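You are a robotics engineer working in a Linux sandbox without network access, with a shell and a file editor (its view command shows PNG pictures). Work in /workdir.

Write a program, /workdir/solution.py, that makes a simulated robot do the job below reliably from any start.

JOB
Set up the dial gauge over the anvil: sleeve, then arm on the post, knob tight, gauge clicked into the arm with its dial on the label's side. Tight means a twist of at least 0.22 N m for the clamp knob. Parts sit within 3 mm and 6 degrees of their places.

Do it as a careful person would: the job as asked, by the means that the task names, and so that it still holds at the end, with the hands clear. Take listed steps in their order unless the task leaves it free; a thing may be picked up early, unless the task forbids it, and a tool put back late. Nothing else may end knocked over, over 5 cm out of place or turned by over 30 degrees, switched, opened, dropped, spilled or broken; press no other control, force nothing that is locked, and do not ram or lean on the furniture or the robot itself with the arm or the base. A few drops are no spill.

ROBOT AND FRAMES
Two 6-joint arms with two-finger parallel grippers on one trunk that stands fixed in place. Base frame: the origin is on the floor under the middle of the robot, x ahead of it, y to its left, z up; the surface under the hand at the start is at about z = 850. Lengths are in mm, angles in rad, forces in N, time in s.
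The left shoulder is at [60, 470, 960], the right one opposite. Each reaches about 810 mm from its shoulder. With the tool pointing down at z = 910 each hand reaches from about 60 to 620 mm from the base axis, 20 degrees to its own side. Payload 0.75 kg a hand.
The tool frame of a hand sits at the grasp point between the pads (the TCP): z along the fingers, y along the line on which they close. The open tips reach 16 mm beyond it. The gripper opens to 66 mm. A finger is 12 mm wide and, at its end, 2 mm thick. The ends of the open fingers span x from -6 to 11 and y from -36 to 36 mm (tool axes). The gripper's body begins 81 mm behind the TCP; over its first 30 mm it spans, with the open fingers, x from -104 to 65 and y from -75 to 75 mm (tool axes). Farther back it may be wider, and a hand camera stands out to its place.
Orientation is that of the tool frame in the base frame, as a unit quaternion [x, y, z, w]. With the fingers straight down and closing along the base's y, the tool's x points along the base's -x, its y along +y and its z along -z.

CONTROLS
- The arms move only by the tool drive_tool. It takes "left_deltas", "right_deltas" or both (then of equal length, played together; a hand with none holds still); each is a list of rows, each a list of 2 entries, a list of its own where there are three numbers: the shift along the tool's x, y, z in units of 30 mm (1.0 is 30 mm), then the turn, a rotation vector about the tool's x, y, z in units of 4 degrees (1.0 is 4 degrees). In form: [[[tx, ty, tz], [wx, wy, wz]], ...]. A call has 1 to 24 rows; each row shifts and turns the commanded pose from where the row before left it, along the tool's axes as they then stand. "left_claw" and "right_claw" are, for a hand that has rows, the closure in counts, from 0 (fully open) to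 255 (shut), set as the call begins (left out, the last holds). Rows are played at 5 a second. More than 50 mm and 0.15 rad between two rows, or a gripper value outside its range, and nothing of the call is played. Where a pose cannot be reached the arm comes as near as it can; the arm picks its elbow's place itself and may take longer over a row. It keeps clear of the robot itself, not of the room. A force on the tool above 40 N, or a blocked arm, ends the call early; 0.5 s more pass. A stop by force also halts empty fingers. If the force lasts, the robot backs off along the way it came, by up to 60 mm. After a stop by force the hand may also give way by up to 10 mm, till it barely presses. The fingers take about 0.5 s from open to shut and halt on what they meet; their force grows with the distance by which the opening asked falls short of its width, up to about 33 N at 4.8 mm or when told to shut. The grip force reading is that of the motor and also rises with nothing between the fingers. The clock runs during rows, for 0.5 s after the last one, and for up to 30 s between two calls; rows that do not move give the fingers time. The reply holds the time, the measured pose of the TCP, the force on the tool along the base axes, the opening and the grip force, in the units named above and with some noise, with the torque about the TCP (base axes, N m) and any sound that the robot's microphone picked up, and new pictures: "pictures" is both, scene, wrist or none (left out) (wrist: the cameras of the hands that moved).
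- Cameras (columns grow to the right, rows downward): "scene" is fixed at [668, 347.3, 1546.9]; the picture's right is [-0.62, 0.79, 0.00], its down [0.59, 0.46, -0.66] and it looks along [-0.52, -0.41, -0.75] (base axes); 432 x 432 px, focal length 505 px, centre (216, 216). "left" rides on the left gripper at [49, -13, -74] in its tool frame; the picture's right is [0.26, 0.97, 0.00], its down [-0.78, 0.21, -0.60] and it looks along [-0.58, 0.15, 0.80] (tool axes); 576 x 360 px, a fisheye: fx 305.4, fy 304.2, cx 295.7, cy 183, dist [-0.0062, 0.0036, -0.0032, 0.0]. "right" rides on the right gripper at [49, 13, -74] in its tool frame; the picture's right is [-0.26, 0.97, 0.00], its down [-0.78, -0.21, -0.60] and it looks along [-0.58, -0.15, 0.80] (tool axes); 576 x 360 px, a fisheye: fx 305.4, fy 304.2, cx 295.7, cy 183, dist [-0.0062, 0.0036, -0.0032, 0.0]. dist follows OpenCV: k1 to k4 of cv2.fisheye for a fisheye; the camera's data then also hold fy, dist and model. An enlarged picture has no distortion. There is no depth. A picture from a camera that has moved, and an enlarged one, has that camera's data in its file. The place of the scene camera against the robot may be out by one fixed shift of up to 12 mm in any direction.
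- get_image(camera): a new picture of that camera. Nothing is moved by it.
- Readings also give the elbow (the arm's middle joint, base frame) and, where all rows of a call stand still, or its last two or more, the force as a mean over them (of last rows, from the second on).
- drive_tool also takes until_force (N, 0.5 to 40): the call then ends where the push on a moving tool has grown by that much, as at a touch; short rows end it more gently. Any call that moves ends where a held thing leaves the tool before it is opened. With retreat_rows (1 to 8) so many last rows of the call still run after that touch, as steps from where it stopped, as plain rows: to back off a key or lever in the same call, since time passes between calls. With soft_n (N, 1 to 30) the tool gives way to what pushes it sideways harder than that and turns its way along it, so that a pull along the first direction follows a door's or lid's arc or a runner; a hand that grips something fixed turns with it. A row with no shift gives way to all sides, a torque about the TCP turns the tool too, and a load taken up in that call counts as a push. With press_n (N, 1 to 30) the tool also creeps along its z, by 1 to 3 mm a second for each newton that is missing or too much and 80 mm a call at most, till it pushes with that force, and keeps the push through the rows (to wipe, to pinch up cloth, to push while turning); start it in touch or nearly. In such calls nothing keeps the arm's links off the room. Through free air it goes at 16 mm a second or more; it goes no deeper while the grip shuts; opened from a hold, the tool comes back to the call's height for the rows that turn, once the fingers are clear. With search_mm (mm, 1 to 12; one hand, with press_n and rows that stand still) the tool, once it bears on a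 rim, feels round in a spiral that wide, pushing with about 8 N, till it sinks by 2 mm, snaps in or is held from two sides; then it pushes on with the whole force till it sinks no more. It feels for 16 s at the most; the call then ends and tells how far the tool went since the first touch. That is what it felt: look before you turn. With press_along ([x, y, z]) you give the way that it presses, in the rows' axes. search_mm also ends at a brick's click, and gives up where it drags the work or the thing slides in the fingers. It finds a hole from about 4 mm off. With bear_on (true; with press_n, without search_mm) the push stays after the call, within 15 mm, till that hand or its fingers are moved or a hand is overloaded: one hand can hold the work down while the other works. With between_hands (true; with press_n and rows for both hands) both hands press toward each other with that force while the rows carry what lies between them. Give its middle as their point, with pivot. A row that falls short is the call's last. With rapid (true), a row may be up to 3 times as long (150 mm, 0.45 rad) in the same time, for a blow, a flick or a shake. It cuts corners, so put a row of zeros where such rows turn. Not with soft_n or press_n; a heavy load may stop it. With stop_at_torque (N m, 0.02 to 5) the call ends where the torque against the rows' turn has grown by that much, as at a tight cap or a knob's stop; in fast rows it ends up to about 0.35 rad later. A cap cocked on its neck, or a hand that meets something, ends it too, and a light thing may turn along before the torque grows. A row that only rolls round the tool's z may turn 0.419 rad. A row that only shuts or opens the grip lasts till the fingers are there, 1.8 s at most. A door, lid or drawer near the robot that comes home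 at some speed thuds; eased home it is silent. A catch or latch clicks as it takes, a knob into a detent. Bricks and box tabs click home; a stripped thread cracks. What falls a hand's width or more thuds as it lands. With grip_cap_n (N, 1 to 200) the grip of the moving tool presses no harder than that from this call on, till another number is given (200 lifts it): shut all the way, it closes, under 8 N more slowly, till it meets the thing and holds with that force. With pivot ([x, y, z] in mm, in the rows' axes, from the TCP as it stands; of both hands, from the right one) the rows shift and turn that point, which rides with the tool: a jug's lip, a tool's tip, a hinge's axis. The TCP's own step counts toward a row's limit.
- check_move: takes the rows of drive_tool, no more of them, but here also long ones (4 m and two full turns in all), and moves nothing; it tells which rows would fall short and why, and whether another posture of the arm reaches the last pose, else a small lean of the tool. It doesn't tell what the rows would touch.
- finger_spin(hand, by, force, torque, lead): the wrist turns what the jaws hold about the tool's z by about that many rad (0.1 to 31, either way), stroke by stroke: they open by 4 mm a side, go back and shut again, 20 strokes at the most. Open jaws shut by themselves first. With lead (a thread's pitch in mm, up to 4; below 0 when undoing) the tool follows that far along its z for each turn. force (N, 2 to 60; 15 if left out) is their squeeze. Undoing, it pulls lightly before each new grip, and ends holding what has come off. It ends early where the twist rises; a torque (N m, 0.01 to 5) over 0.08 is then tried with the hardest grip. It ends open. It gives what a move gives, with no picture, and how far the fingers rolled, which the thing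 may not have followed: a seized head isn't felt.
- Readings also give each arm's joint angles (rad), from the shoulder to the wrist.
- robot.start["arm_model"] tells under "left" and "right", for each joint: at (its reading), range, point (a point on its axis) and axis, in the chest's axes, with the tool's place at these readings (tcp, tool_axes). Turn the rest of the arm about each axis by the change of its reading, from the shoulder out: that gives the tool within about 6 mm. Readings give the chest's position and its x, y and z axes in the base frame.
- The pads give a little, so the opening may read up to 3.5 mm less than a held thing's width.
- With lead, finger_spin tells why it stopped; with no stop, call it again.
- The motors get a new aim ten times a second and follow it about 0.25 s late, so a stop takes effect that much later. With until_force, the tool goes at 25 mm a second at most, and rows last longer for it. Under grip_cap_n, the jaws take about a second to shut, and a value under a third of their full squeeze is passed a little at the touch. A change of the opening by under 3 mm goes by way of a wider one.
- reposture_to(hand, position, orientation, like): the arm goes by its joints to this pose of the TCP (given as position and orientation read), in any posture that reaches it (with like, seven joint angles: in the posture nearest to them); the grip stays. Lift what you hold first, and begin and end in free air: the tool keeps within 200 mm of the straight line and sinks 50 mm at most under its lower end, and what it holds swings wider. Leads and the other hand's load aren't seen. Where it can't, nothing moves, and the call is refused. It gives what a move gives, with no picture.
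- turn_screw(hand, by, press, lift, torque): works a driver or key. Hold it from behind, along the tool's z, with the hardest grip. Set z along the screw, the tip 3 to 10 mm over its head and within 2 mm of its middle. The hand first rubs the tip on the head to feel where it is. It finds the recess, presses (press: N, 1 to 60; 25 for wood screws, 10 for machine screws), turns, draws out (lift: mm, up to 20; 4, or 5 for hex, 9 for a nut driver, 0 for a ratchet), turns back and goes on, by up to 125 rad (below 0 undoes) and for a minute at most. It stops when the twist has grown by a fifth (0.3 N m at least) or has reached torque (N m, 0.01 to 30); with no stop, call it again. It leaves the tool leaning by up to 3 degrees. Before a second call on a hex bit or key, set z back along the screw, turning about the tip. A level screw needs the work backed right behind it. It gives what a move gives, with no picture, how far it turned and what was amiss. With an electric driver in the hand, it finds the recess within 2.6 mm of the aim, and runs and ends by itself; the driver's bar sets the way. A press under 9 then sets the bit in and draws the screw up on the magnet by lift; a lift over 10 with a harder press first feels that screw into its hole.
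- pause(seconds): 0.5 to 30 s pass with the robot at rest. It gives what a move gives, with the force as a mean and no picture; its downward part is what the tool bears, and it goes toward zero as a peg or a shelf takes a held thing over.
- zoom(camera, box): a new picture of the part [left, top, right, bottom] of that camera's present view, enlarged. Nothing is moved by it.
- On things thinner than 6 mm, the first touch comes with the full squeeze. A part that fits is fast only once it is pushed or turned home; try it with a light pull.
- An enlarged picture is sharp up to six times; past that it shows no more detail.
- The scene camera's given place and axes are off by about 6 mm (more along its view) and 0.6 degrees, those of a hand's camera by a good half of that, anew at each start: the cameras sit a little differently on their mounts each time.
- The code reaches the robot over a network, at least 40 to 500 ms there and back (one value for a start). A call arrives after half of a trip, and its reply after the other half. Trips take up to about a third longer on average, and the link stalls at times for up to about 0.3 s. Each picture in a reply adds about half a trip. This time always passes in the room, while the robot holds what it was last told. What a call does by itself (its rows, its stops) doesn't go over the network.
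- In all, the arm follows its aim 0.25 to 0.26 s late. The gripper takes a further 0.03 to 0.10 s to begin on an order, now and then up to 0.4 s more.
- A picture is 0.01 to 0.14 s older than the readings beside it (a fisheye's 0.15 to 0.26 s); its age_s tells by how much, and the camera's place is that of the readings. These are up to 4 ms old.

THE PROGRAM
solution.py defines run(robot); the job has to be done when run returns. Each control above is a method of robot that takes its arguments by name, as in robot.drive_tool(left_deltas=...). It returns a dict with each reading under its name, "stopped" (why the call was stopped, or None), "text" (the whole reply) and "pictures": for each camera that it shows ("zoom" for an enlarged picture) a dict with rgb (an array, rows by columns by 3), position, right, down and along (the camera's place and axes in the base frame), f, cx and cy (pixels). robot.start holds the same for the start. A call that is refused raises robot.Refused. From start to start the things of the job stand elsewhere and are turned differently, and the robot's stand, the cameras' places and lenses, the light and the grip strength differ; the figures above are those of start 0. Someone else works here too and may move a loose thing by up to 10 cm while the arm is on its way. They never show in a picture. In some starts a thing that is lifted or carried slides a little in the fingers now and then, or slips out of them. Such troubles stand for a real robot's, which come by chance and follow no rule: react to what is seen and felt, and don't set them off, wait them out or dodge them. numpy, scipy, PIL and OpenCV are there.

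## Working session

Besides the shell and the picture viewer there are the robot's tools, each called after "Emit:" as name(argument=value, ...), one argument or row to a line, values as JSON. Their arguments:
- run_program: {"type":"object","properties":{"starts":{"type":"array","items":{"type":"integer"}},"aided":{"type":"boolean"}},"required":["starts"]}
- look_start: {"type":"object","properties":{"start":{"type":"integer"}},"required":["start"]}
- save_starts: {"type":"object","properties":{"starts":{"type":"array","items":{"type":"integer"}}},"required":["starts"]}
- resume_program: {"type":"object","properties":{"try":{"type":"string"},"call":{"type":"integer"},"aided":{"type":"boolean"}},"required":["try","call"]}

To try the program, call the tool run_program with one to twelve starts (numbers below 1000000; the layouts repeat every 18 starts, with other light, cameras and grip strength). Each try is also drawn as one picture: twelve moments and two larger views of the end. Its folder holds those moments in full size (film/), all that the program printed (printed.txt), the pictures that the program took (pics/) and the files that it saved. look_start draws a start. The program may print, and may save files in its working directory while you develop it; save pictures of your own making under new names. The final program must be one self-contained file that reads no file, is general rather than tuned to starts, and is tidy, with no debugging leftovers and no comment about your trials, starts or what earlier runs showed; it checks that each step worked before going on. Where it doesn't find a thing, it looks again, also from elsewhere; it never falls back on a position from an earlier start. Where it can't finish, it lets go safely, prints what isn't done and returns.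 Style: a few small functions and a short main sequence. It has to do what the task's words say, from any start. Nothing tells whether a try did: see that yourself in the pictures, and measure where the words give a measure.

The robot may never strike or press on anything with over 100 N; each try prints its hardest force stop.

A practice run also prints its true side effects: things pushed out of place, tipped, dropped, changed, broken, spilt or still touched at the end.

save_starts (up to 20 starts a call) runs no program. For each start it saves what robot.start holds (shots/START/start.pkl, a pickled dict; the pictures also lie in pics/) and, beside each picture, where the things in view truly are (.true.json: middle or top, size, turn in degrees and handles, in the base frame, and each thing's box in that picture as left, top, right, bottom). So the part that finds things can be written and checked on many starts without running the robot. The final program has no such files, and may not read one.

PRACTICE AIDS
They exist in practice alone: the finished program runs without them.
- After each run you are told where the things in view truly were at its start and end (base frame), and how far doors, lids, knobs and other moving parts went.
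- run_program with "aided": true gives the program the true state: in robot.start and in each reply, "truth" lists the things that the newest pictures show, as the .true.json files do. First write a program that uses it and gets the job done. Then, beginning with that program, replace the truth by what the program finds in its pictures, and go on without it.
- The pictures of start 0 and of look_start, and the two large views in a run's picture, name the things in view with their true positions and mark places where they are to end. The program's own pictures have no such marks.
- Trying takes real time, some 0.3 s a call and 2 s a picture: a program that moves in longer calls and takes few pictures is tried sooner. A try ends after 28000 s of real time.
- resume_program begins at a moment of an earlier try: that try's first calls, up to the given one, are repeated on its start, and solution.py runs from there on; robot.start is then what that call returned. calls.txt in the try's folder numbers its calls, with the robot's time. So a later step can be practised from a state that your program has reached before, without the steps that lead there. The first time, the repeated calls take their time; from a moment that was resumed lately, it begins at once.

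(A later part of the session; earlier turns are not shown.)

```bash
cd /workdir; cat src/d_things.py src/e_hand.py src/f_look.py
```

```text
# ---------------------------------------------------------------- the things of the job

BENCH = 850.0
POST, ANVIL = 38.0, -34.0
FACING = turn(Y, -np.pi / 2)

# Stand: origin under its middle, label toward -x. Arm: origin under its square hole, bar along x.
# Gauge: origin in the middle of its body, stem down, dial toward -x.
STAND = Shape(Solid(rectangle(-42, 42, -62, 62), 0, 38.2, "dark", glossy=True),
              Solid(circle(16, 0, ANVIL), 43.9, 44.8, "steel"),
              Solid(rectangle(-8.5, 8.5, POST - 8.5, POST + 8.5), 38.2, 90.8, "steel"),
              Solid(circle(4, 0, POST), 90.8, 103.3, "steel"),
              Solid(circle(3, 0, POST), 104.9, 105, "steel"),
              Solid(rectangle(12.5, 29, -45.3, 45.3), 42, 42.2, "white", FACING, glossy=True))
REST = Shape(Solid(rectangle(-32, 32, -32, 32), 0, 52, "wood"), Solid(circle(4.65), 52, 52.1, "hole"))
SLEEVE = Shape(Solid(circle(17), 0, 35, "yellow", hole=circle(12.35), chamfer=1.2))
ARM = Shape(Solid(rectangle(-15.8, 30.3, -16, 16), 0, 17.6, "blue", hole=rectangle(-9.3, 9.3, -9.3, 9.3), chamfer=1.4),
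            Solid(rectangle(30.3, 83, -10.9, 10.9), 0, 17.6, "blue", hole=circle(4.2, POST - ANVIL)),
            Solid(circle(8.5, POST - ANVIL), 17.6, 17.7, "yellow", hole=circle(5.6, POST - ANVIL)))
KNOB = Shape(Solid(circle(17, lobes=7, depth=2.3), 14.1, 25.6, "dark"), Solid(circle(11), 0, 14.1, "dark"))
CASE = Shape(Solid(circle(27.1), -8.6, 7, "steel", FACING), Solid(circle(28), 7, 11, "dark", FACING),
             Solid(circle(25.3), 11, 11.2, "white", FACING))
SPINDLE = Shape(Solid(circle(7), -32.2, -26, "steel"), Solid(circle(4), -54.4, -32.2, "steel"),
                Solid(circle(1.55), -77.3, -54.4, "steel"), Solid(circle(2.6), 26, 33.9, "steel"),
                Solid(rectangle(0, 19, -0.4, 0.4), 11.2, 11.3, "dark", FACING))
GAUGE = Shape(*CASE.solids, *SPINDLE.solids)

# Where the parts sit on the stand, and the gauge in the arm and in its rest. The arm droops till it is clamped.
SLEEVE_SEAT = shift(0, POST, 40)
ARM_SEAT = shift(0, POST, 75) @ turn(Z, -np.pi / 2)
DROOP = shift(17) @ turn(Y, 0.05) @ shift(-17)
KNOB_SEAT, THREAD, TURNS = shift(0, POST, 93), 8.0, 6.0
IN_ARM = shift(POST - ANVIL, 0, 50) @ turn(Z, np.pi / 2)
IN_REST = shift(z=84.3)

OPEN = 66.0
LEANS = (0, 10, -10, 18, -18, 26, -26, 34, -34)

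# A way to be held: the tool's pose, the width held, the opening to come with, its worth, and whether it serves to fit the part.
Grasp = namedtuple("Grasp", "tool width opening worth fits")
# A way to lie on the bench: the pose, the heights of the outline seen from above, and the turn after which it repeats.
Lie = namedtuple("Lie", "pose heights period")


class Thing:
    """A thing of the job: its shape, its ways to lie and to be held, the turns that leave it alike, and where it is.

    A part also has a seat on the stand, and a mouth: the height over that seat at which it begins to go in.
    """

    def __init__(self, name, shape, lies, grasps=(), seat=None, mouth=0.0, twins=(np.eye(4),)):
        self.name, self.lies, self.grasps, self.seat, self.mouth, self.twins = name, lies, grasps, seat, mouth, twins
        self.reshape(shape)
        self.pose = self.hint = None

    def reshape(self, shape):
        filled = np.vstack([s.points.mean(0) + k * (s.points - s.points.mean(0)) for s in shape.solids for k in (1, 0.5)])
        self.shape, self.cloud = shape, filled[np.unique(np.floor(filled / 4), axis=0, return_index=True)[1]]

    def put(self, pose):
        """Take this pose, set flat on the bench if it is nearly so."""
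        self.pose = pose
        for lie in self.lies:
            foot = pose @ inv(lie.pose)
            if foot[2, 2] > np.cos(0.09) and abs(foot[2, 3] - BENCH) < 9:
                self.pose = shift(*foot[:2, 3], BENCH) @ turn(Z, yaw_of(foot)) @ lie.pose

    def lose(self):
        if self.pose is not None:
            self.pose, self.hint = None, self.pose[:2, 3]


def leaning(place, lean, depth, flip=0, along=3.0):
    """A tool pose that comes down the z of a place and closes along its y, leaning by so many degrees."""
    return place @ turn(Y, np.radians(180 - lean)) @ turn(Z, np.radians(flip)) @ shift(-along, 0, depth)


def from_above(place, width, depth, flips=(0,), worth=0, fits=True):
    return [Grasp(leaning(place, lean, depth, flip), width, width + spare, worth - abs(lean) / 4 + spare - 16, fits)
            for lean in LEANS for flip in flips for spare in (16, 8)]


def spins(count):
    return [turn(Z, k * 2 * np.pi / count) for k in range(count)]


def make_things():
    by_block = from_above(shift(-2, 0, 11), 32, -8, (0, 180))
    by_bar = [grasp for x in (42, 58) for grasp in from_above(shift(x, 0, 11), 22, -9, (0, 180), -8, False)]
    by_rim = [Grasp(leaning(turn(X, np.radians(roll)) @ FACING, lean, depth, flip), 56, OPEN, depth / 3 - abs(roll) / 10, True)
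              for roll in range(-48, 49, 12) for lean in range(-40, 221, 10) for depth in (-10.5, -2) for flip in (0, 180)]
    upright, face_up, face_down = np.eye(4), shift(z=10) @ inv(FACING), shift(z=11) @ FACING
    return [Thing("stand", STAND, [Lie(upright, (39, 0), 360)]),
            Thing("rest", REST, [Lie(upright, (52,), 90)]),
            Thing("sleeve", SLEEVE, [Lie(upright, (35,), 10)], from_above(shift(z=22), 34, -5), SLEEVE_SEAT, 51, spins(24)),
            Thing("arm", ARM, [Lie(upright, (18,), 360)], by_block + by_bar, ARM_SEAT, 16),
            Thing("knob", KNOB, [Lie(upright, (24,), 50)], from_above(shift(z=20), 33, -6), KNOB_SEAT @ shift(z=THREAD), 5, spins(24)),
            Thing("gauge", GAUGE, [Lie(face_up, (21,), 10), Lie(face_down, (20,), 10)], by_rim, ARM_SEAT @ IN_ARM, 48)]


# ---------------------------------------------------------------- the hands

PICTURE = [108, 0, 468, 360]


def finger_lumps(width, sections):
    """Both fingers between two cross-sections, each given as z, its span in x and its span outward from the pad."""
    corners = np.array([(x, width / 2 + y, z) for z, xs, ys in sections for x in xs for y in ys])
    return [Lump(corners * (1, side, 1), "dark") for side in (1, -1)]


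@lru_cache(None)
def gripper(width):
    """The finger tips, the finger roots, the body and the camera, in the tool's frame."""
    tips = finger_lumps(width, [(16, (-1.3, 9.07), (0, 0.01)), (-38, (-19.75, 18.85), (4.85, 27.2))])
    roots = finger_lumps(width, [(-32, (-18, 17), (5, 24)), (-50, (-24, 31), (6, 33)), (-81, (-24, 31), (2, 42))])
    boxes = [((-104, 65), (-75, 75), (-140, -81)), ((30, 72), (-36, 36), (-100, -66))]
    return tips + roots + [Lump(list(product(*box)), "dark") for box in boxes]


class Hand:
    """One arm. Its poses are true ones: the readings are corrected by what its camera has seen of the stand."""

    def __init__(self, robot, side):
        self.robot, self.side, self.sign = robot, side, 1 if side == "left" else -1
        self.take(robot.start)
        self.given_mount = self.mount = inv(self.read) @ View(robot.start["pictures"][side]).pose
        self.offset, self.twist, self.calibrated = np.zeros(3), np.eye(3), FITS
        self.held = self.grip = self.grasp = self.white = None
        self.clicked = False
        self.restart()

    def take(self, reply):
        self.read = frame(Rotation.from_quat(reply[self.side + "_orientation"]).as_matrix(), reply[self.side + "_position"])
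        self.width, self.reply = reply[self.side + "_width"], reply

    def restart(self):
        """Go on from where the hand stands."""
        self.command, self.aim = self.read, inverse(self.side, self.read)
        self.anchor, self.sense, self.bias = self.aim, np.zeros(6), np.zeros(6)

    @property
    def pose(self):
        return frame(self.twist @ self.read[:3, :3], self.read[:3, 3] + self.offset)

    def learn(self, pose, read):
        """Take this as the true pose of the tool at a reading."""
        self.offset, self.twist = pose[:3, 3] - read[:3, 3], rigid(pose @ inv(read))[:3, :3]
        if self.held:
            self.held.pose = self.pose @ self.grip

    def joints(self, pose):
        return inverse(self.side, frame(self.twist.T @ pose[:3, :3], pose[:3, 3] - self.offset))

    def pose_at(self, joints):
        read = forward(self.side, joints)
        return frame(self.twist @ read[:3, :3], read[:3, 3] + self.offset)

    def row(self, joints):
        """The next row on the way to some joint angles. It leads each joint by the play that friction gives it."""
        going = joints - self.anchor
        moves = (going * self.sense > 0) | (np.abs(going) > 0.002)
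        self.sense, self.anchor = np.where(moves, np.sign(going), self.sense), np.where(moves, joints, self.anchor)
        play = np.radians([0.27, 0.58 + 0.5 * joints[1], 0.45, 0.15, 0.17, 0.25])
        step = step_of(inv(self.command) @ forward(self.side, joints + self.bias + play * self.sense))
        step /= max(1, np.linalg.norm(step[:3]) / 48, np.linalg.norm(step[3:]) / 0.145)
        self.command, self.aim = self.command @ motion(step), joints
        return [(step[:3] / 30).tolist(), (step[3:] / np.radians(4)).tolist()]

    def drive(self, rows, opening=None, **options):
        options[self.side + "_deltas"] = rows
        if opening is not None:
            options[self.side + "_claw"] = int(round(255 * (1 - min(opening, OPEN) / OPEN)))
        try:
            self.take(self.robot.drive_tool(**options))
        except self.robot.Refused as refusal:
            raise Trouble(f"a move of the {self.side} hand was refused: {refusal}") from None
        heard = self.reply.get("heard") or ""
        self.clicked = "snap" in heard or self.clicked and "pop" not in heard
        if self.reply["stopped"]:
            self.restart()
        if self.held:
            self.held.pose = self.pose @ self.grip
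            if self.width < self.grasp.width - 7:
                raise Trouble(f"the {self.held.name} slipped out of the {self.side} hand")
        return self.reply["stopped"]

    def follow(self, path, opening=None):
        for first in range(0, len(path), 24):
            stopped = self.drive([self.row(q) for q in path[first:first + 24]], opening)
            if stopped:
                raise Trouble(f"the {self.side} hand was stopped: {stopped}")

    def trim(self, gain=0.8):
        """Make up for what the joints are short of their aim."""
        self.bias = self.bias + gain * (self.aim - inverse(self.side, self.read))

    def line(self, goal, stride=12.0, opening=None):
        start = self.pose_at(self.aim)
        way = step_of(inv(start) @ goal)
        count = int(max(np.linalg.norm(way[:3]) / stride, np.linalg.norm(way[3:]) / 0.07)) + 1
        self.follow([self.joints(start @ motion(way * (k + 1) / count)) for k in range(count)], opening)

    def settle(self, goal, within=0.8, tries=5):
        """Come to a nearby pose with each joint's play taken up the way it will turn on going down."""
        if np.linalg.norm(step_of(inv(self.pose_at(self.aim)) @ goal) * (1, 1, 1, 150, 150, 150)) > 6:
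            self.line(goal)
        joints = self.joints(goal)
        back = np.radians([0.45, 0.6, 0.6, 0.5, 0.5, 0.5]) * np.where(self.joints(shift(z=-10) @ goal) > joints, 1, -1)
        for _ in range(tries):
            self.follow([joints - k * back for k in (1, 1, 0.6, 0.3, 0, 0)])
            if np.linalg.norm((self.pose - goal)[:3, 3] * (1, 1, 0.3)) < within:
                break
            self.trim(0.7)

    def glide(self, goal):
        """Go slowly up or down to a pose, and make up once for where the joints stick."""
        way = np.sign(goal[2, 3] - self.pose[2, 3])
        self.line(goal, 7 + way)
        if way * (goal - self.pose)[2, 3] > 1.5:
            self.trim()
            self.follow([self.aim] * 2)

    def lifted(self, joints, level):
        """The joint angles, with the shoulder turned back till the hand and its load are above a level."""
        points = np.vstack([lump.corners for lump in gripper(OPEN)] + ([apply(self.grip, self.held.cloud)] if self.held else []))
        for back in np.arange(0, 0.9, 0.005):
            raised = joints - (0, back, 0, 0, 0, 0)
            if apply(self.pose_at(raised), points)[:, 2].min() > level:
                break
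        return raised

    def travel(self, goal, level, opening=None):
        """Up to a level, across by the joints, and down to the goal."""
        start, end = self.aim, self.joints(goal)
        if joint_margin(end) < 0:
            raise Trouble(f"the {self.side} hand cannot reach its goal")
        over = [self.lifted(start + (end - start) * k, level) for k in np.linspace(0, 1, 12)]
        self.follow(self.paced([start] + over) + [over[-1]], opening)
        self.trim()
        self.follow(self.paced([over[-1], end]) + [end])
        self.trim()

    def paced(self, corners):
        """Joint angles along a path, a gentle row apart."""
        steps = np.array([step_of(inv(forward(self.side, a)) @ forward(self.side, b)) for a, b in zip(corners, corners[1:])])
        along = np.r_[0, np.cumsum(np.maximum(np.linalg.norm(steps[:, :3], axis=1) / 22, np.linalg.norm(steps[:, 3:], axis=1) / 0.11))]
        marks = np.linspace(0, along[-1], int(along[-1]) + 2)[1:]
        return list(np.array([np.interp(marks, along, q) for q in np.transpose(corners)]).T)

    def jaws(self, opening, rows=4):
        self.follow([self.aim] * rows, opening)

    def press(self, force, way=10, **options):
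        """Go straight down, at least so far if nothing is met, and bear with a force."""
        rows = [[[0, 0, 0], [0, 0, 0]]] * min(24, int(way / 3) + 5)
        self.drive(rows, press_n=force, press_along=(-self.pose[2, :3]).tolist(), **options)
        self.restart()

    def ease(self):
        """Take the push of a press off what the hand bears on: a stop by touch sets the command back to the hand's pose."""
        if not self.reply["stopped"]:
            self.drive([[(-self.pose[2, :3] / 30).tolist(), [0, 0, 0]]] * 6, until_force=0.8)
            self.restart()

    def torque(self):
        """The torque that the wrist reads against a clockwise turn."""
        return -self.read[:3, 2] @ self.reply[self.side + "_wrist_torque"]

    def picture(self):
        view = View(self.robot.zoom(camera=self.side, box=PICTURE)["pictures"]["zoom"])
        self.read = view.pose @ inv(self.given_mount)
        view.pose = self.pose @ self.mount
        return view

    def fingers(self):
        """The fingers as the camera has them."""
        return Shape(*gripper(round(self.width))[:4]), inv(self.mount)

    def calibrate(self, view):
        """Find how the camera sits on its mount from a view of the open fingers."""
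        lumps, given = gripper(OPEN), inv(self.given_mount)
        found, score = locate(view, Shape(*lumps[:2]), given, doubt(self.pose, 3, 3, 0.3, 0.3), [(Shape(*lumps[2:4]), given)], 0.1)
        if score > self.calibrated:
            self.mount, self.calibrated = inv(found), score
        view.pose = self.pose @ self.mount


# ---------------------------------------------------------------- looking

FAINT, FITS, FOUND = 0.33, 0.4, 0.52
NEAR = (1.5, 1.5, 0.3, 0.3), None
CELL = 1.6
GRID = np.stack(np.meshgrid(np.arange(160, 640, CELL), np.arange(-400, 440, CELL), [BENCH], indexing="ij"), -1)[:, :, 0]


def covered(view, things):
    """The pixels of a view that some things cover, with a little to spare."""
    mask = np.zeros(view.rgb.shape[:2], np.uint8)
    for shape, pose in things:
        for solid in shape.solids:
            points = apply(pose, solid.points)
            if (points[:, 2] > 5).sum() > 2:
                cv2.fillConvexPoly(mask, cv2.convexHull(view.project(points[points[:, 2] > 5]).astype(np.int32)), 1)
    return cv2.dilate(mask, np.ones((9, 9))) > 0


def onto_grid(view, image, hidden, height=0):
    """An image of a view, laid out on the bench's grid for what lies at the given height; nan where it isn't seen."""
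    pixels = view.project(apply(inv(view.pose), GRID + height * Z)).astype(np.float32)
    image = cv2.GaussianBlur(image, (0, 0), 1.2)
    image[hidden] = np.nan
    return cv2.remap(image, pixels, None, cv2.INTER_LINEAR, borderValue=(np.nan,) * 4)


class Cell:
    """The two hands and what is known of the bench."""

    def __init__(self, robot):
        self.hands = [Hand(robot, side) for side in ("left", "right")]
        self.things = make_things()
        self.stand, self.rest, self.sleeve, self.arm, self.knob, self.gauge = self.things
        self.mounted, self.turns_left = {}, TURNS
        self.palest = self.latest = np.full(GRID.shape[:2], np.nan, np.float32)

    def mount(self, part, place):
        """Count a part as a piece of the stand, or with no place as a thing of its own. Only the arm is a guide to the eye."""
        self.mounted.pop(part, None)
        if place is not None:
            self.mounted[part], part.pose = place, None
        added = [s.moved(at, t is self.arm) for t, at in self.mounted.items() for s in t.shape.solids]
        self.stand.reshape(Shape(*STAND.solids, *added))

    def free_hands(self):
        return [hand for hand in self.hands if not hand.held]

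    def others(self, thing):
        return [t for t in self.things if t is not thing and t.pose is not None]

    def obstacles(self, thing):
        return np.vstack([apply(t.pose, t.cloud) for t in self.others(thing)] + [[(400, 0, BENCH)]])

    def level(self):
        """A height at which a hand passes over all that stands on the bench."""
        standing = [t for t in self.others(None) if all(hand.held is not t for hand in self.hands)]
        return max([apply(t.pose, t.cloud)[:, 2].max() for t in standing] + [BENCH + 120]) + 22

    def hiders(self, hand, view, thing):
        """What else a view may show, with its poses in the camera's frame."""
        return [(t.shape, inv(view.pose) @ t.pose) for t in self.others(thing)] + [hand.fingers()]

    def chart(self, hand, view):
        """Note how pale the bench is where a view shows it: clutter, and what lies beyond its edge, is darker."""
        pale = onto_grid(view, view.rgb.min(2).astype(np.float32), covered(view, self.hiders(hand, view, None)))
        if hand.white is None:
            hand.white = np.nanpercentile(pale[np.linalg.norm(GRID - self.stand.pose[:3, 3], axis=2) < 150], 70)
        self.palest = np.fmax(self.palest, pale / hand.white)
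        self.latest = np.where(np.isnan(pale), self.latest, pale / hand.white)

    def clutter(self):
        return GRID[::2, ::2][self.latest[::2, ::2] < 0.28] + 16 * Z

    def sight(self, hand, view, thing, prior, angle):
        """How well a view shows a thing that is about where it was thought to be, and at what pose."""
        view.pose = hand.pose @ hand.mount
        guess, hiders = inv(view.pose) @ thing.pose, self.hiders(hand, view, thing)
        if len(Edges(view, thing.shape, guess, hiders).points) < 50:
            return 0.0, thing.pose
        if angle:
            pose, score = locate(view, thing.shape, guess, prior, hiders, angle)
        else:
            pose, score = fit(view, thing.shape, guess, prior, hiders)
        return score, view.pose @ pose

    def look(self, hand):
        """A new picture, with the held thing's place in the hand brought up to date: it may have slid or swung."""
        view, thing, sights = hand.picture(), hand.held, []
        if thing is None:
            return view
        for swing in (0, 12, -12, 24, -24, 36, -36):
            thing.pose = hand.pose @ shift(3, 0, 8) @ turn(Y, np.radians(swing)) @ shift(-3, 0, -8) @ hand.grip
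            sights.append(self.sight(hand, view, thing, doubt(thing.pose, 3, 3, 4, 3), 0.1))
            if sights[-1][0] > FOUND:
                break
        score, pose = sights[-1] if sights[-1][0] > FOUND else sights[0]
        if score < FAINT:
            thing.pose = hand.pose @ hand.grip
            raise Trouble(f"the {thing.name} is not seen in the {hand.side} hand")
        thing.pose, hand.grip = pose, inv(hand.pose) @ pose
        return view

    def bearings(self, hand, view, thing, spread=(5, 5, 2, 2), angle=0.1):
        """Correct the hand's pose by a thing whose pose is known. True if the view shows it."""
        score, found = self.sight(hand, view, thing, doubt(thing.pose, *spread, hand.pose[:3, 3]), angle)
        if score > FITS:
            hand.learn(thing.pose @ inv(found) @ hand.pose, hand.read)
            view.pose = hand.pose @ hand.mount
        return score > FITS

    def track(self, hand, view, thing, spread=(8, 3, 1.5, 5), angle=0.12):
        """Correct the pose of a thing. True if the view shows it."""
        score, found = self.sight(hand, view, thing, doubt(thing.pose, *spread), angle)
        if score > FITS:
            thing.put(found)
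        return score > FITS
```

```bash
cd /workdir; cat src/f_m_find.py src/g_plan.py
```

```text
# ---------------------------------------------------------------- finding

SPOTS = [(420, 0), (310, 130), (310, -130), (460, 170), (460, -170), (350, 280), (290, 0), (500, 0)]


def likely_poses(view, hidden, shape, lie):
    """The few poses at which the outline of a shape, lying one way, best matches a view."""
    far, span, found = 4000.0, np.array(GRID.shape[1::-1]) // 2, []
    plan = View({"rgb": np.zeros(GRID.shape), "position": GRID[0, 0] + (lie.heights[0] + far) * Z,
                 "right": Y, "down": X, "along": -Z, "f": far / CELL, "cx": 0.5, "cy": 0.5})
    slopes = Slopes(*(onto_grid(view, view.tone, hidden, height) for height in lie.heights))
    middle = apply(lie.pose, shape.points).mean(0) * (1, 1, 0)
    for yaw in np.radians(np.arange(0, lie.period, 10)):
        pose = shift(*GRID[span[1], span[0]]) @ turn(Z, yaw) @ shift(*-middle) @ lie.pose
        edges = Edges(plan, shape, inv(plan.pose) @ pose, most=120)
        votes = slopes.vote(*edges.placed(inv(plan.pose) @ pose)[1:], edges.step, span)
        for _ in range(6):
            v, u = np.unravel_index(votes.argmax(), votes.shape)
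            found.append((votes[v, u], shift((v - span[1]) * CELL, (u - span[0]) * CELL) @ pose))
            votes[max(v - 12, 0):v + 13, max(u - 12, 0):u + 13] = 0
    kept = []
    for _, pose in sorted(found, key=lambda f: -f[0]):
        if len(kept) < 6 and all(np.linalg.norm(step_of(inv(pose) @ other) * (1, 1, 1, 14, 14, 14)) > 20 for other in kept):
            kept.append(pose)
    return kept


def search(view, shape, poses, hiders, tilt):
    """Of the fits from some poses, the best: its score, scaled down by how much of the thing is hidden, and its pose."""
    best = (0.0, poses[0])
    for pose in poses:
        found, score = locate(view, shape, inv(view.pose) @ pose, doubt(pose, 10, 2 * tilt, tilt, 10), hiders, 0.04)
        shown = (len(Edges(view, shape, found, hiders).points) / max(len(Edges(view, shape, found).points), 1)
                 * view.holds(view.project(apply(found, shape.points))).mean())
        best = max(best, (score * np.sqrt(shown), view.pose @ found), key=lambda b: b[0])
    return best


def with_spindle(view, pose, hiders):
    """The pose of a gauge's case, turned about the dial to where a view shows the spindle; None if that is not plain."""
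    turns, evidence = np.radians(np.arange(0, 360, 2.5)), []
    for angle in turns:
        turned = inv(view.pose) @ pose @ turn(X, angle)
        edges = Edges(view, SPINDLE, turned, hiders + [(CASE, turned)])
        evidence.append((edges.agreement(turned, 3) - 0.15) * len(edges.points))
    best = np.argmax(evidence)
    rival = np.array(evidence)[np.abs(wrap(turns - turns[best])) > 0.3].max()
    return pose @ turn(X, turns[best]) if evidence[best] > max(14, 1.4 * rival) else None


def scan_for_gauge(cell, view, hiders):
    poses = [pose for lie in cell.gauge.lies for pose in likely_poses(view, covered(view, hiders), CASE, lie)]
    score, pose = search(view, CASE, poses, hiders, 4)
    holders = [] if cell.rest.pose is None else [cell.rest.pose @ IN_REST]
    for holder in holders + ([cell.stand.pose @ cell.gauge.seat] if cell.arm in cell.mounted else []):
        standing = [inv(view.pose) @ holder @ spin for spin in spins(48)]
        standing.sort(key=lambda p: -Edges(view, CASE, p, hiders).agreement(p, 6))
        upright = search(view, CASE, [view.pose @ p for p in standing[:4]], hiders, 1)
        if upright[0] > score:
            return upright
    turned = with_spindle(view, pose, hiders) if score > FOUND else None
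    return (min(score, FOUND), pose) if turned is None else (score, turned)


def scan(cell, hand, view, thing):
    """The pose at which a view shows a thing that may be anywhere, or None. A near miss is kept as a hint."""
    hiders = cell.hiders(hand, view, thing)
    if thing is cell.gauge:
        score, pose = scan_for_gauge(cell, view, hiders)
    else:
        outline = Shape(*thing.shape.solids[:3])
        poses = [pose for lie in thing.lies for pose in likely_poses(view, covered(view, hiders), outline, lie)]
        poses += [] if thing.seat is None else [cell.stand.pose @ thing.seat @ spin for spin in thing.twins[:3]]
        score, pose = search(view, thing.shape, poses, hiders, 5 if thing is cell.stand else 1.5)
        if thing is cell.stand:
            score, pose = search(view, thing.shape, [pose @ spin for spin in spins(4)], hiders, 5)
    if score > FOUND - 0.06:
        thing.hint = pose[:2, 3]
    return pose if score > FOUND else None


def take_in(cell, hand, view):
    """Look in a view for every thing whose place is not known."""
    for thing in cell.things:
        if thing.pose is None and thing not in cell.mounted:
            found = scan(cell, hand, view, thing)
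            if found is not None:
                thing.put(found)
    cell.chart(hand, view)


def lookouts(cell, thing, hands):
    """Hands and poses to look from: at a thing's hint and all over the bench by turns, each time from a new side."""
    tried = []
    for spot in SPOTS * 2:
        for point in ([spot] if thing.hint is None else [thing.hint, spot]):
            for yaw, hand in product((45, 100, -10, 150, -60), sorted(hands, key=lambda h: -h.sign * point[1])):
                pose = shift(*point, BENCH) @ turn(Z, -hand.sign * np.radians(yaw)) @ shift(-115, 0, 215) @ turn(Y, 3.0)
                new = all(np.linalg.norm(step_of(inv(pose) @ old) * (1, 1, 1, 90, 90, 90)) > 60 for old in tried)
                if new and pose[0, 3] > 150 and joint_margin(hand.joints(pose)) > 0.1:
                    tried.append(pose)
                    yield hand, pose
                    break


def find(cell, thing):
    """Look from one place after another till the place of a thing is known."""
    for hand, pose in lookouts(cell, thing, cell.free_hands()):
        if thing.pose is not None:
            return
        go(cell, hand, pose, OPEN)
        view = cell.look(hand)
        cell.bearings(hand, view, cell.stand)
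        take_in(cell, hand, view)
    if thing.pose is None:
        raise Impasse(f"the {thing.name} was not found")


def sight_stand(cell, hand):
    """A view of the stand, the tool's reading with it, and the camera's pose in the stand's frame."""
    for _, pose in lookouts(cell, cell.stand, [hand]):
        go(cell, hand, pose, OPEN)
        view = hand.picture()
        hand.calibrate(view)
        found = scan(cell, hand, view, cell.stand)
        if found is not None:
            return view, hand.read, inv(found) @ view.pose
    raise Impasse(f"the {hand.side} camera did not find the stand")


def find_stand(cell):
    """Find the stand with each free hand and put it where they agree best. All else is measured from it."""
    hands = cell.free_hands()
    views, readings, cameras = zip(*(sight_stand(cell, hand) for hand in hands))
    thought, seen = (np.array([complex(*apply(pose, x * X)[:2]) for pose in poses for x in (-40, 40)])
                     for poses in ([view.pose for view in views], cameras))
    yaw = np.angle(np.vdot(seen - seen.mean(), thought - thought.mean()))
    middle = thought.mean() - np.exp(1j * yaw) * seen.mean()
    cell.stand.pose = shift(middle.real, middle.imag, BENCH) @ turn(Z, yaw)
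    for hand, view, reading, camera in zip(hands, views, readings, cameras):
        view.pose = cell.stand.pose @ camera
        hand.learn(view.pose @ inv(hand.mount), reading)
        take_in(cell, hand, view)


def survey(cell):
    """Make sure that the place of every thing is known."""
    if cell.stand.pose is None:
        find_stand(cell)
    for thing in cell.things:
        if thing.pose is None and thing not in cell.mounted:
            find(cell, thing)


# ---------------------------------------------------------------- choosing a hand, a grasp and a way

HOVER = 55.0
# A hand and a grasp, the thing's pose in the tool's frame, what it is put into (None for the bench), and its pose on that.
Move = namedtuple("Move", "merit thing hand grasp grip base place")
NO_MOVE = Move(-np.inf, *[None] * 6)


def clearance(tool, opening, points):
    """The least distance from the hand at a pose to some points."""
    points = apply(inv(tool), points)
    points = points[(np.abs(points - (-20, 0, -60)) < (105, 95, 100)).all(1)]
    return min(lump.distance(points) for lump in gripper(opening))


def merit(hand, tool, opening, obstacles, rise):
    """How well a hand can come down to a pose from so far above it; -inf if it can't."""
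    margin = min(joint_margin(hand.joints(shift(z=z) @ tool)) for z in (0, rise))
    if margin < 0.04:
        return -np.inf
    lowest = [apply(tool, lump.corners)[:, 2].min() - BENCH for lump in gripper(opening)]
    if min(lowest) < 0.5 or min(lowest[2:]) < 10:
        return -np.inf
    room = min(clearance(shift(z=z) @ tool, opening, obstacles) for z in (0, rise / 3, rise * 2 / 3, rise))
    return -np.inf if room < 0.5 else 12 * np.log(min(room, 12) / 12) + 40 * min(margin - 0.25, 0)


def outlook(hand, tool, points, hiders):
    """The share of some points that the camera of a hand at a pose sees past some shapes in the tool's frame."""
    points = apply(inv(tool @ hand.mount), points)
    rays = points / np.maximum(points[:, 2:], 1)
    clear = first_hits([(shape, inv(hand.mount) @ at) for shape, at in hiders], rays)[0] > points[:, 2] - 4
    return np.mean(clear & (np.abs(rays[:, :2]) < 0.6).all(1))


def holds(thing, pose, ways, obstacles, rise=HOVER):
    """Those of some ways (hand, number of the grasp) that can hold a thing at a pose: the merit and the pose's best twin."""
    found = {}
    for hand, k in ways:
        grasp = thing.grasps[k]
        best = max(((merit(hand, pose @ twin @ grasp.tool, grasp.opening, obstacles, rise), pose @ twin)
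                    for twin in thing.twins), key=lambda m: m[0])
        if best[0] > -np.inf:
            found[hand, k] = best[0] + grasp.worth / 2, best[1]
    return found


def best_ways(table):
    """The best few ways for each hand."""
    ranked = sorted(table, key=lambda way: -table[way][0])
    return [way for side in ("left", "right") for way in [w for w in ranked if w[0].side == side][:24]]


def link(thing, start, here, there, base):
    """The best move from a pose to another with a way that holds the thing at both."""
    moves = [NO_MOVE]
    for hand, k in (way for way in here if way in there):
        (a, picked), (b, placed) = here[hand, k], there[hand, k]
        twin = inv(picked) @ start
        place = (inv(base.pose) @ placed if base else placed) @ twin
        moves.append(Move(a + b, thing, hand, thing.grasps[k], inv(thing.grasps[k].tool) @ twin, base, place))
    return max(moves, key=lambda move: move.merit)


def stations(cell, thing, turns):
    """Poses at which a thing can be left, each with what it is put into: the free bench before the arms, and the rest."""
    free = (cell.palest > 0.62).astype(np.uint8)
    room, others = cv2.distanceTransform(free, cv2.DIST_L2, 3) * CELL, cKDTree(cell.obstacles(thing)[:, :2])
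    for x, y, spin, lie in product(range(260, 400, 25), range(-160, 161, 40), spins(turns), thing.lies):
        pose = shift(x, y, BENCH) @ spin @ lie.pose
        points = apply(pose, thing.cloud)[:, :2]
        cells = np.rint((points - GRID[0, 0, :2]) / CELL).astype(int)
        if room[cells[:, 0], cells[:, 1]].min() > 10 and others.query(points)[0].min() > 22:
            yield pose, None
    if thing is cell.gauge:
        yield from ((cell.rest.pose @ IN_REST @ spin, cell.rest) for spin in spins(24))


def in_sight(table, part, base):
    """The ways to put a part into another thing, marked down where they hide that or the plunger from the camera."""
    target, plunger = apply(base.pose, base.cloud[::8]), part.cloud[part.cloud[:, 2] < -40]
    for (hand, k), (score, pose) in table.items():
        grasp = part.grasps[k]
        hiders = [(part.shape, inv(grasp.tool)), (Shape(*gripper(grasp.width)[:4]), np.eye(4))]
        score += 60 * min(outlook(hand, shift(z=part.mouth + 4) @ pose @ grasp.tool, target, hiders) - 0.35, 0)
        if len(plunger):
            score += 50 * min(outlook(hand, grasp.tool, plunger, hiders) - 0.6, 0)
        table[hand, k] = score, pose
    return table


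def plan(cell, part, clutter, direct=True):
    """The best move of a part toward its seat: straight there, or first to where it can be taken anew."""
    obstacles, ways = np.vstack([cell.obstacles(part), clutter]), list(product(cell.hands, range(len(part.grasps))))
    here, fitting = holds(part, part.pose, ways, obstacles), [(hand, k) for hand, k in ways if part.grasps[k].fits]
    there = in_sight(holds(part, cell.stand.pose @ part.seat, fitting, cell.obstacles(part), part.mouth + 20), part, cell.stand)
    best = link(part, part.pose, here, there, cell.stand) if direct else NO_MOVE
    if best.merit > -22 or not here:
        return best
    for pose, base in stations(cell, part, 12 if len(part.twins) == 1 else 1):
        leaving = holds(part, pose, best_ways(here), obstacles)
        first = link(part, part.pose, here, in_sight(leaving, part, base) if base else leaving, base)
        if first.merit > best.merit + 12:
            second = link(part, pose, holds(part, pose, best_ways(there), obstacles), there, cell.stand)
            onward = max(second.merit, -200 - np.linalg.norm(pose[:2, 3] - (300, -60)) / 5) - (20 if base else 12)
            best = max(best, first._replace(merit=first.merit + onward), key=lambda move: move.merit)
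    return best


def next_move(cell, part):
    """A move of the part, or if it is hemmed in, a move that takes a neighbour out of the way."""
    own = apply(part.pose, part.cloud)
    neighbours = [t for t in cell.others(part) if t.grasps and cKDTree(apply(t.pose, t.cloud)).query(own)[0].min() < 30]
    for clutter in (cell.clutter(), np.empty((0, 3))):
        for thing in [part] + neighbours:
            move = plan(cell, thing, clutter, thing is part)
            if move.hand:
                return move
    raise Impasse(f"neither hand can take the {part.name}")


def vantage(cell, hand, thing, tool):
    """A pose back from the given one, and turned like it, from which the hand's camera sees most of a thing."""
    lumps = np.vstack([lump.corners for lump in gripper(OPEN)] + ([apply(hand.grip, hand.held.cloud)] if hand.held else []))
    hiders = [(hand.fingers()[0], np.eye(4))] + ([(hand.held.shape, hand.grip)] if hand.held else [])
    points, low = apply(thing.pose, thing.cloud[::8]), cell.obstacles(hand.held)[:, 2].max() + 14

    def worth(pose):
        if joint_margin(hand.joints(pose)) < 0.03 or apply(pose, lumps)[:, 2].min() < low:
            return -1.0
        return outlook(hand, pose, points, hiders) - np.linalg.norm((pose - tool)[:3, 3]) / 600
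    steps = (-60, -30, 0, 30, 60)
    return max((shift(x, y, z) @ tool for x in steps for y in steps for z in (20, 50, 80, 110)), key=worth)
```

```bash
cd /workdir; cat src/h_steps.py src/i_knob.py src/j_run.py
```

```text
# ---------------------------------------------------------------- handling

def park(cell, hand):
    home = frame(at=(230, 380 * hand.sign, 1080)) @ turn(Y, np.pi)
    if np.linalg.norm(hand.pose[:3, 3] - home[:3, 3]) > 40:
        hand.travel(home, cell.level())


def go(cell, hand, goal, opening=None):
    """Take a hand to a pose, with the other one out of its way."""
    for other in cell.hands:
        if other is not hand:
            park(cell, other)
    hand.travel(goal, cell.level(), opening)


def miss(pose, goal):
    """How far a pose is to the side of a goal and above it, and by what angle it is turned from it."""
    return np.linalg.norm((pose - goal)[:2, 3]), (pose - goal)[2, 3], np.linalg.norm(step_of(inv(goal) @ pose)[3:])


def face(cell, hand, base, *accuracy):
    """Look, and correct the hand's pose by a thing that has to be in view."""
    view = cell.look(hand)
    if not cell.bearings(hand, view, base, *accuracy):
        base.lose()
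        raise Trouble(f"the {base.name} is not where it was")
    return view


def size_up(cell, move):
    """Look at the thing that is to be picked, and at what is near it. The result is the tool's pose for the grasp."""
    hand, thing = move.hand, move.thing
    view = cell.look(hand)
    cell.bearings(hand, view, cell.stand)
    if not (cell.track(hand, view, thing) and cell.bearings(hand, view, thing)):
        thing.lose()
        raise Trouble(f"the {thing.name} is not where it was")
    for other in cell.others(thing):
        if other is not cell.stand and np.linalg.norm((other.pose - thing.pose)[:2, 3]) < 130:
            cell.track(hand, view, other)
    tool = thing.pose @ inv(move.grip)
    if merit(hand, tool, move.grasp.opening, cell.obstacles(thing), HOVER) == -np.inf:
        raise Trouble(f"there is no room for that grasp of the {thing.name}")
    return tool


def pick(cell, move):
    hand, thing = move.hand, move.thing
    go(cell, hand, shift(z=HOVER) @ thing.pose @ inv(move.grip), move.grasp.opening)
    tool = size_up(cell, move)
    hand.settle(shift(z=26) @ tool, 1.5, 3)
    face(cell, hand, thing, (3, 2, 1, 2))
    hand.settle(shift(z=26) @ tool, 1.2, 3)
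    hand.glide(tool)
    hand.jaws(0)
    if not -5 < hand.width - move.grasp.width < 3:
        raise Trouble(f"the fingers missed the {thing.name}")
    hand.held, hand.grasp, hand.grip = thing, move.grasp, inv(hand.pose) @ thing.pose
    hand.glide(shift(z=HOVER) @ tool)
    cell.look(hand)


def release(hand):
    hand.ease()
    hand.held, above = None, shift(z=HOVER) @ hand.pose
    hand.jaws(hand.grasp.opening)
    hand.glide(above)


def put_down(cell, hand, goal):
    """Set the held thing on the bench."""
    go(cell, hand, shift(z=HOVER) @ goal @ inv(hand.grip))
    cell.bearings(hand, cell.look(hand), cell.stand)
    hand.glide(shift(z=6) @ goal @ inv(hand.grip))
    hand.press(3)
    release(hand)


def line_up(cell, hand, base, goal):
    """Bring the held thing to a pose over another, by sight."""
    for _ in range(5):
        hand.settle(goal @ inv(hand.grip))
        face(cell, hand, base, *NEAR)
        aside, _, angle = miss(hand.held.pose, goal)
        if aside < 0.9 and angle < 0.025:
            return
    if aside > 2.5 or angle > 0.06:
        raise Trouble(f"the {hand.held.name} cannot be lined up")


def insert(cell, hand, base, goal):
    """Lower the held thing into its place on another. Where it bears on a rim, the hand feels for the way in."""
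    thing = hand.held
    over, clicks = shift(z=thing.mouth + 20) @ goal, thing is cell.gauge and base is cell.stand
    go(cell, hand, vantage(cell, hand, base, over @ inv(hand.grip)))
    face(cell, hand, base)
    hand.settle(over @ inv(hand.grip), 2, 2)
    face(cell, hand, base, (3, 3, 1, 1))
    for _ in range(4):
        line_up(cell, hand, base, shift(z=thing.mouth + 5) @ goal)
        hand.clicked = False
        hand.press(4, thing.mouth + 5)
        for _ in range(2):
            if miss(thing.pose, goal)[1] > 2.8 and not hand.clicked:
                hand.press(8, search_mm=3)
        for force in (12, 18, 25):
            if clicks and not hand.clicked and miss(thing.pose, goal)[1] < 10:
                hand.press(force)
        face(cell, hand, base, *NEAR)
        if hand.clicked if clicks else miss(thing.pose, goal)[1] < 2.8:
            return release(hand)
        hand.ease()
        hand.glide(over @ inv(hand.grip))
        face(cell, hand, base)
    raise Trouble(f"the {thing.name} does not go in")


def inspect(cell, hand, part):
    """See where a part stands now that it is free."""
    go(cell, hand, vantage(cell, hand, part, hand.pose))
    if not cell.track(hand, face(cell, hand, cell.stand), part, (2, 3, 3, 3)):
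        part.lose()
        raise Trouble(f"the {part.name} is not seen on the stand")


def seated(cell, part):
    off = step_of(inv(cell.stand.pose @ part.seat) @ part.pose)
    upright, turned = part.pose[2, 2] > np.cos(0.12), len(part.twins) == 1 and abs(off[5]) > 0.1
    fast = part is not cell.gauge or any(hand.clicked for hand in cell.hands)
    return np.linalg.norm(off[:3]) < 4 and upright and fast and not turned


def deliver(cell, hand, base, place):
    if base is None:
        put_down(cell, hand, place)
    else:
        insert(cell, hand, base, base.pose @ place)


def set_aside(cell, hand):
    """Leave the held thing wherever the hand has most room for that."""
    obstacles = np.vstack([cell.obstacles(hand.held), cell.clutter()])

    def worth(station):
        tool = station[0] @ inv(hand.grip)
        handy = merit(hand, shift(z=3) @ tool, hand.grasp.opening, obstacles, HOVER) - (20 if station[1] else 0)
        return handy, joint_margin(hand.joints(tool)) > 0.05, -tool[2, 2]

    goal, base = max(stations(cell, hand.held, 12), key=worth, default=(None, None))
    if goal is None:
        raise Impasse(f"there is no room to put down the {hand.held.name}")
    deliver(cell, hand, base, inv(base.pose) @ goal if base else goal)


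def fit_part(cell, part):
    """Bring a part to its seat, in as many moves as that takes."""
    for _ in range(6):
        if seated(cell, part):
            return
        move = next_move(cell, part)
        pick(cell, move)
        deliver(cell, move.hand, move.base, move.place)
        if move.base is cell.stand:
            inspect(cell, move.hand, part)
    raise Impasse(f"the {part.name} does not get to its seat")


# ---------------------------------------------------------------- screwing down the knob

STEP = np.radians(6)
AROUND_KNOB = 49


def longest_stroke(cell):
    """The hand, its grasp of the knob and the angles, a step apart, of the longest turn that can be made about the post."""
    obstacles, strokes, sector = cell.obstacles(None), [], np.radians(15)
    for hand, lean in product(cell.hands, LEANS):
        grasp = leaning(shift(z=20), lean, -4, along=0)
        merits = np.array([merit(hand, cell.stand.pose @ KNOB_SEAT @ turn(Z, -k * sector) @ grasp, AROUND_KNOB, obstacles, 40)
                           for k in range(24)] * 2)
        for first, count in product(range(24), range(6, 19)):
            worth = count + merits[first:first + count].mean() / 2 - abs(lean) / 15
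            strokes.append((worth, hand, grasp, np.arange(first * sector, (first + count - 1) * sector, STEP)))
    worth, *stroke = max(strokes, key=lambda s: s[0])
    if worth == -np.inf:
        raise Impasse("neither hand can turn the knob")
    return stroke


def come_to_knob(cell, hand, tool, angles):
    """Bring the open fingers round the knob. The result is what the wrist's friction reads on a turn above it."""
    go(cell, hand, vantage(cell, hand, cell.stand, tool(angles[0])), AROUND_KNOB)
    face(cell, hand, cell.stand)
    hand.line(tool(angles[0], 35))
    torques = []
    for angle in angles[2:12:2]:
        hand.line(tool(angle, 35))
        torques.append(hand.torque())
    hand.line(tool(angles[0], 35))
    face(cell, hand, cell.stand, (3, 3, 1, 1))
    hand.glide(tool(angles[0]))
    face(cell, hand, cell.stand, *NEAR)
    return torques


def wind(cell, hand, tool, angles, torques):
    """Turn the held knob, bearing down so that the stand holds still, and feel more often as the thread runs out.

    The result is the number of steps made, and whether the knob then binds.
    """
    done = 0
    for _ in angles:
        steps = angles[done:done + (5 if cell.turns_left > 0.4 else 1)]
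        hand.follow([hand.joints(tool(angle, -6)) for angle in steps])
        done, cell.turns_left = done + len(steps), max(cell.turns_left - len(steps) * STEP / (2 * np.pi), 0)
        torques.append(hand.torque())
        binds = torques[-1] > np.median(torques) + 0.15
        if binds or done == len(angles):
            return done, binds


def pull_tight(hand, tool, angle, idle):
    """Turn on in half steps. True if the knob then takes well over the torque that is asked for."""
    for k in range(1, 9):
        if hand.torque() < idle + 0.4:
            hand.line(tool(angle + k * STEP / 2, -8))
    return hand.torque() > idle + 0.33


def tighten(cell):
    """Screw the knob down stroke by stroke, till the wrist reads well over what its own friction gives."""
    hand, grasp, angles = longest_stroke(cell)

    def tool(angle, above=0.0):
        return cell.stand.pose @ KNOB_SEAT @ shift(z=THREAD * cell.turns_left / TURNS + above) @ turn(Z, -angle) @ grasp

    torques = come_to_knob(cell, hand, tool, angles)
    for _ in range(int((TURNS + 3) * 2 * np.pi / STEP / (len(angles) - 5))):
        hand.settle(tool(angles[0]), 1.0, 3)
        hand.jaws(0)
        if not 27 < hand.width < 36:
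            raise Trouble("the fingers missed the knob")
        done, binds = wind(cell, hand, tool, angles[1:-4], torques)
        tight = binds and pull_tight(hand, tool, angles[done], np.median(torques))
        hand.jaws(AROUND_KNOB)
        if tight:
            cell.turns_left = 0
            hand.glide(tool(angles[done + 2], HOVER))
            return hand
        hand.follow([hand.joints(tool(angle)) for angle in angles[done + 2 * binds::-1]])
        if not cell.track(hand, cell.look(hand), cell.stand, (3, 0.3, 0.1, 1.5), 0.05):
            raise Trouble("the stand is not seen under the knob")
    raise Impasse("the knob does not come tight")


def check_clamp(cell, hand):
    """See that the knob is down, and how the clamped arm is turned within its play: the gauge's seat goes with that."""
    stand, arm, knob, sights = cell.stand, cell.arm, cell.knob, []
    go(cell, hand, vantage(cell, hand, stand, hand.pose), OPEN)
    cell.mount(arm, ARM_SEAT)
    view = face(cell, hand, stand)
    for part, seat in ((arm, ARM_SEAT), (knob, KNOB_SEAT)):
        cell.mount(part, None)
        part.pose = stand.pose @ seat
    cell.bearings(hand, view, stand, *NEAR)
    cell.track(hand, view, arm, (0.5, 0.5, 0.3, 3), 0)
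    for height, spin in product((0, THREAD), spins(21)[:3]):
        knob.pose = stand.pose @ KNOB_SEAT @ shift(z=height) @ spin
        sights.append(cell.sight(hand, view, knob, doubt(knob.pose, 1, 1.5, 1, 10), 0))
    score, pose = max(sights, key=lambda sight: sight[0])
    place = ARM_SEAT @ turn(Z, yaw_of(inv(stand.pose @ ARM_SEAT) @ arm.pose))
    cell.mount(knob, KNOB_SEAT)
    cell.mount(arm, place)
    cell.gauge.seat = place @ IN_ARM
    if score > FOUND and miss(pose, stand.pose @ KNOB_SEAT)[1] > THREAD / 2:
        raise Trouble("the knob binds before it is down")


# ---------------------------------------------------------------- the job

def back_off(cell):
    """After a mishap: note what has slipped out of the hands, open those that are empty, and raise them."""
    for hand in cell.hands:
        hand.restart()
        if hand.held and hand.width < hand.grasp.width - 7:
            hand.held.lose()
            hand.held = None
        if not hand.held and hand.width < OPEN - 2:
            hand.jaws(hand.width + 12)
        if hand.pose[2, 3] < cell.level() + 20:
            hand.glide(shift(z=HOVER) @ hand.pose)


def persist(cell, step):
    """Do a step. After a mishap, find what was lost, set down what is held, and begin the step again."""
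    for attempt in range(8):
        try:
            if attempt:
                back_off(cell)
            survey(cell)
            for hand in cell.hands:
                if hand.held:
                    set_aside(cell, hand)
            return step(cell)
        except Impasse:
            raise
        except Trouble as trouble:
            print(f"Trying again: {trouble}.")
    raise Trouble("too many mishaps")


def withdraw(cell):
    """Leave the hands empty and clear of the work."""
    for hand in cell.hands:
        try:
            if hand.held:
                set_aside(cell, hand)
            park(cell, hand)
        except Trouble as trouble:
            print(f"The {hand.side} hand stays where it is: {trouble}.")


def fit_sleeve(cell):
    fit_part(cell, cell.sleeve)
    cell.mount(cell.sleeve, SLEEVE_SEAT)


def fit_arm(cell):
    fit_part(cell, cell.arm)
    cell.mount(cell.arm, ARM_SEAT @ DROOP)


def fit_knob(cell):
    fit_part(cell, cell.knob)
    cell.mount(cell.knob, cell.knob.seat)


def clamp(cell):
    check_clamp(cell, tighten(cell))


def fit_gauge(cell):
    fit_part(cell, cell.gauge)


def run(robot):
    cell = Cell(robot)
    todo = [("sleeve on the post", fit_sleeve), ("arm on the post", fit_arm), ("knob on its stud", fit_knob),
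            ("knob tight", clamp), ("gauge clicked into the arm", fit_gauge)]
    try:
        while todo:
            persist(cell, todo[0][1])
            print(f"Done: {todo.pop(0)[0]}.")
    except Trouble as trouble:
        print(f"Giving up, {trouble}. Not done: {', '.join(name for name, _ in todo)}.")
    withdraw(cell)
```

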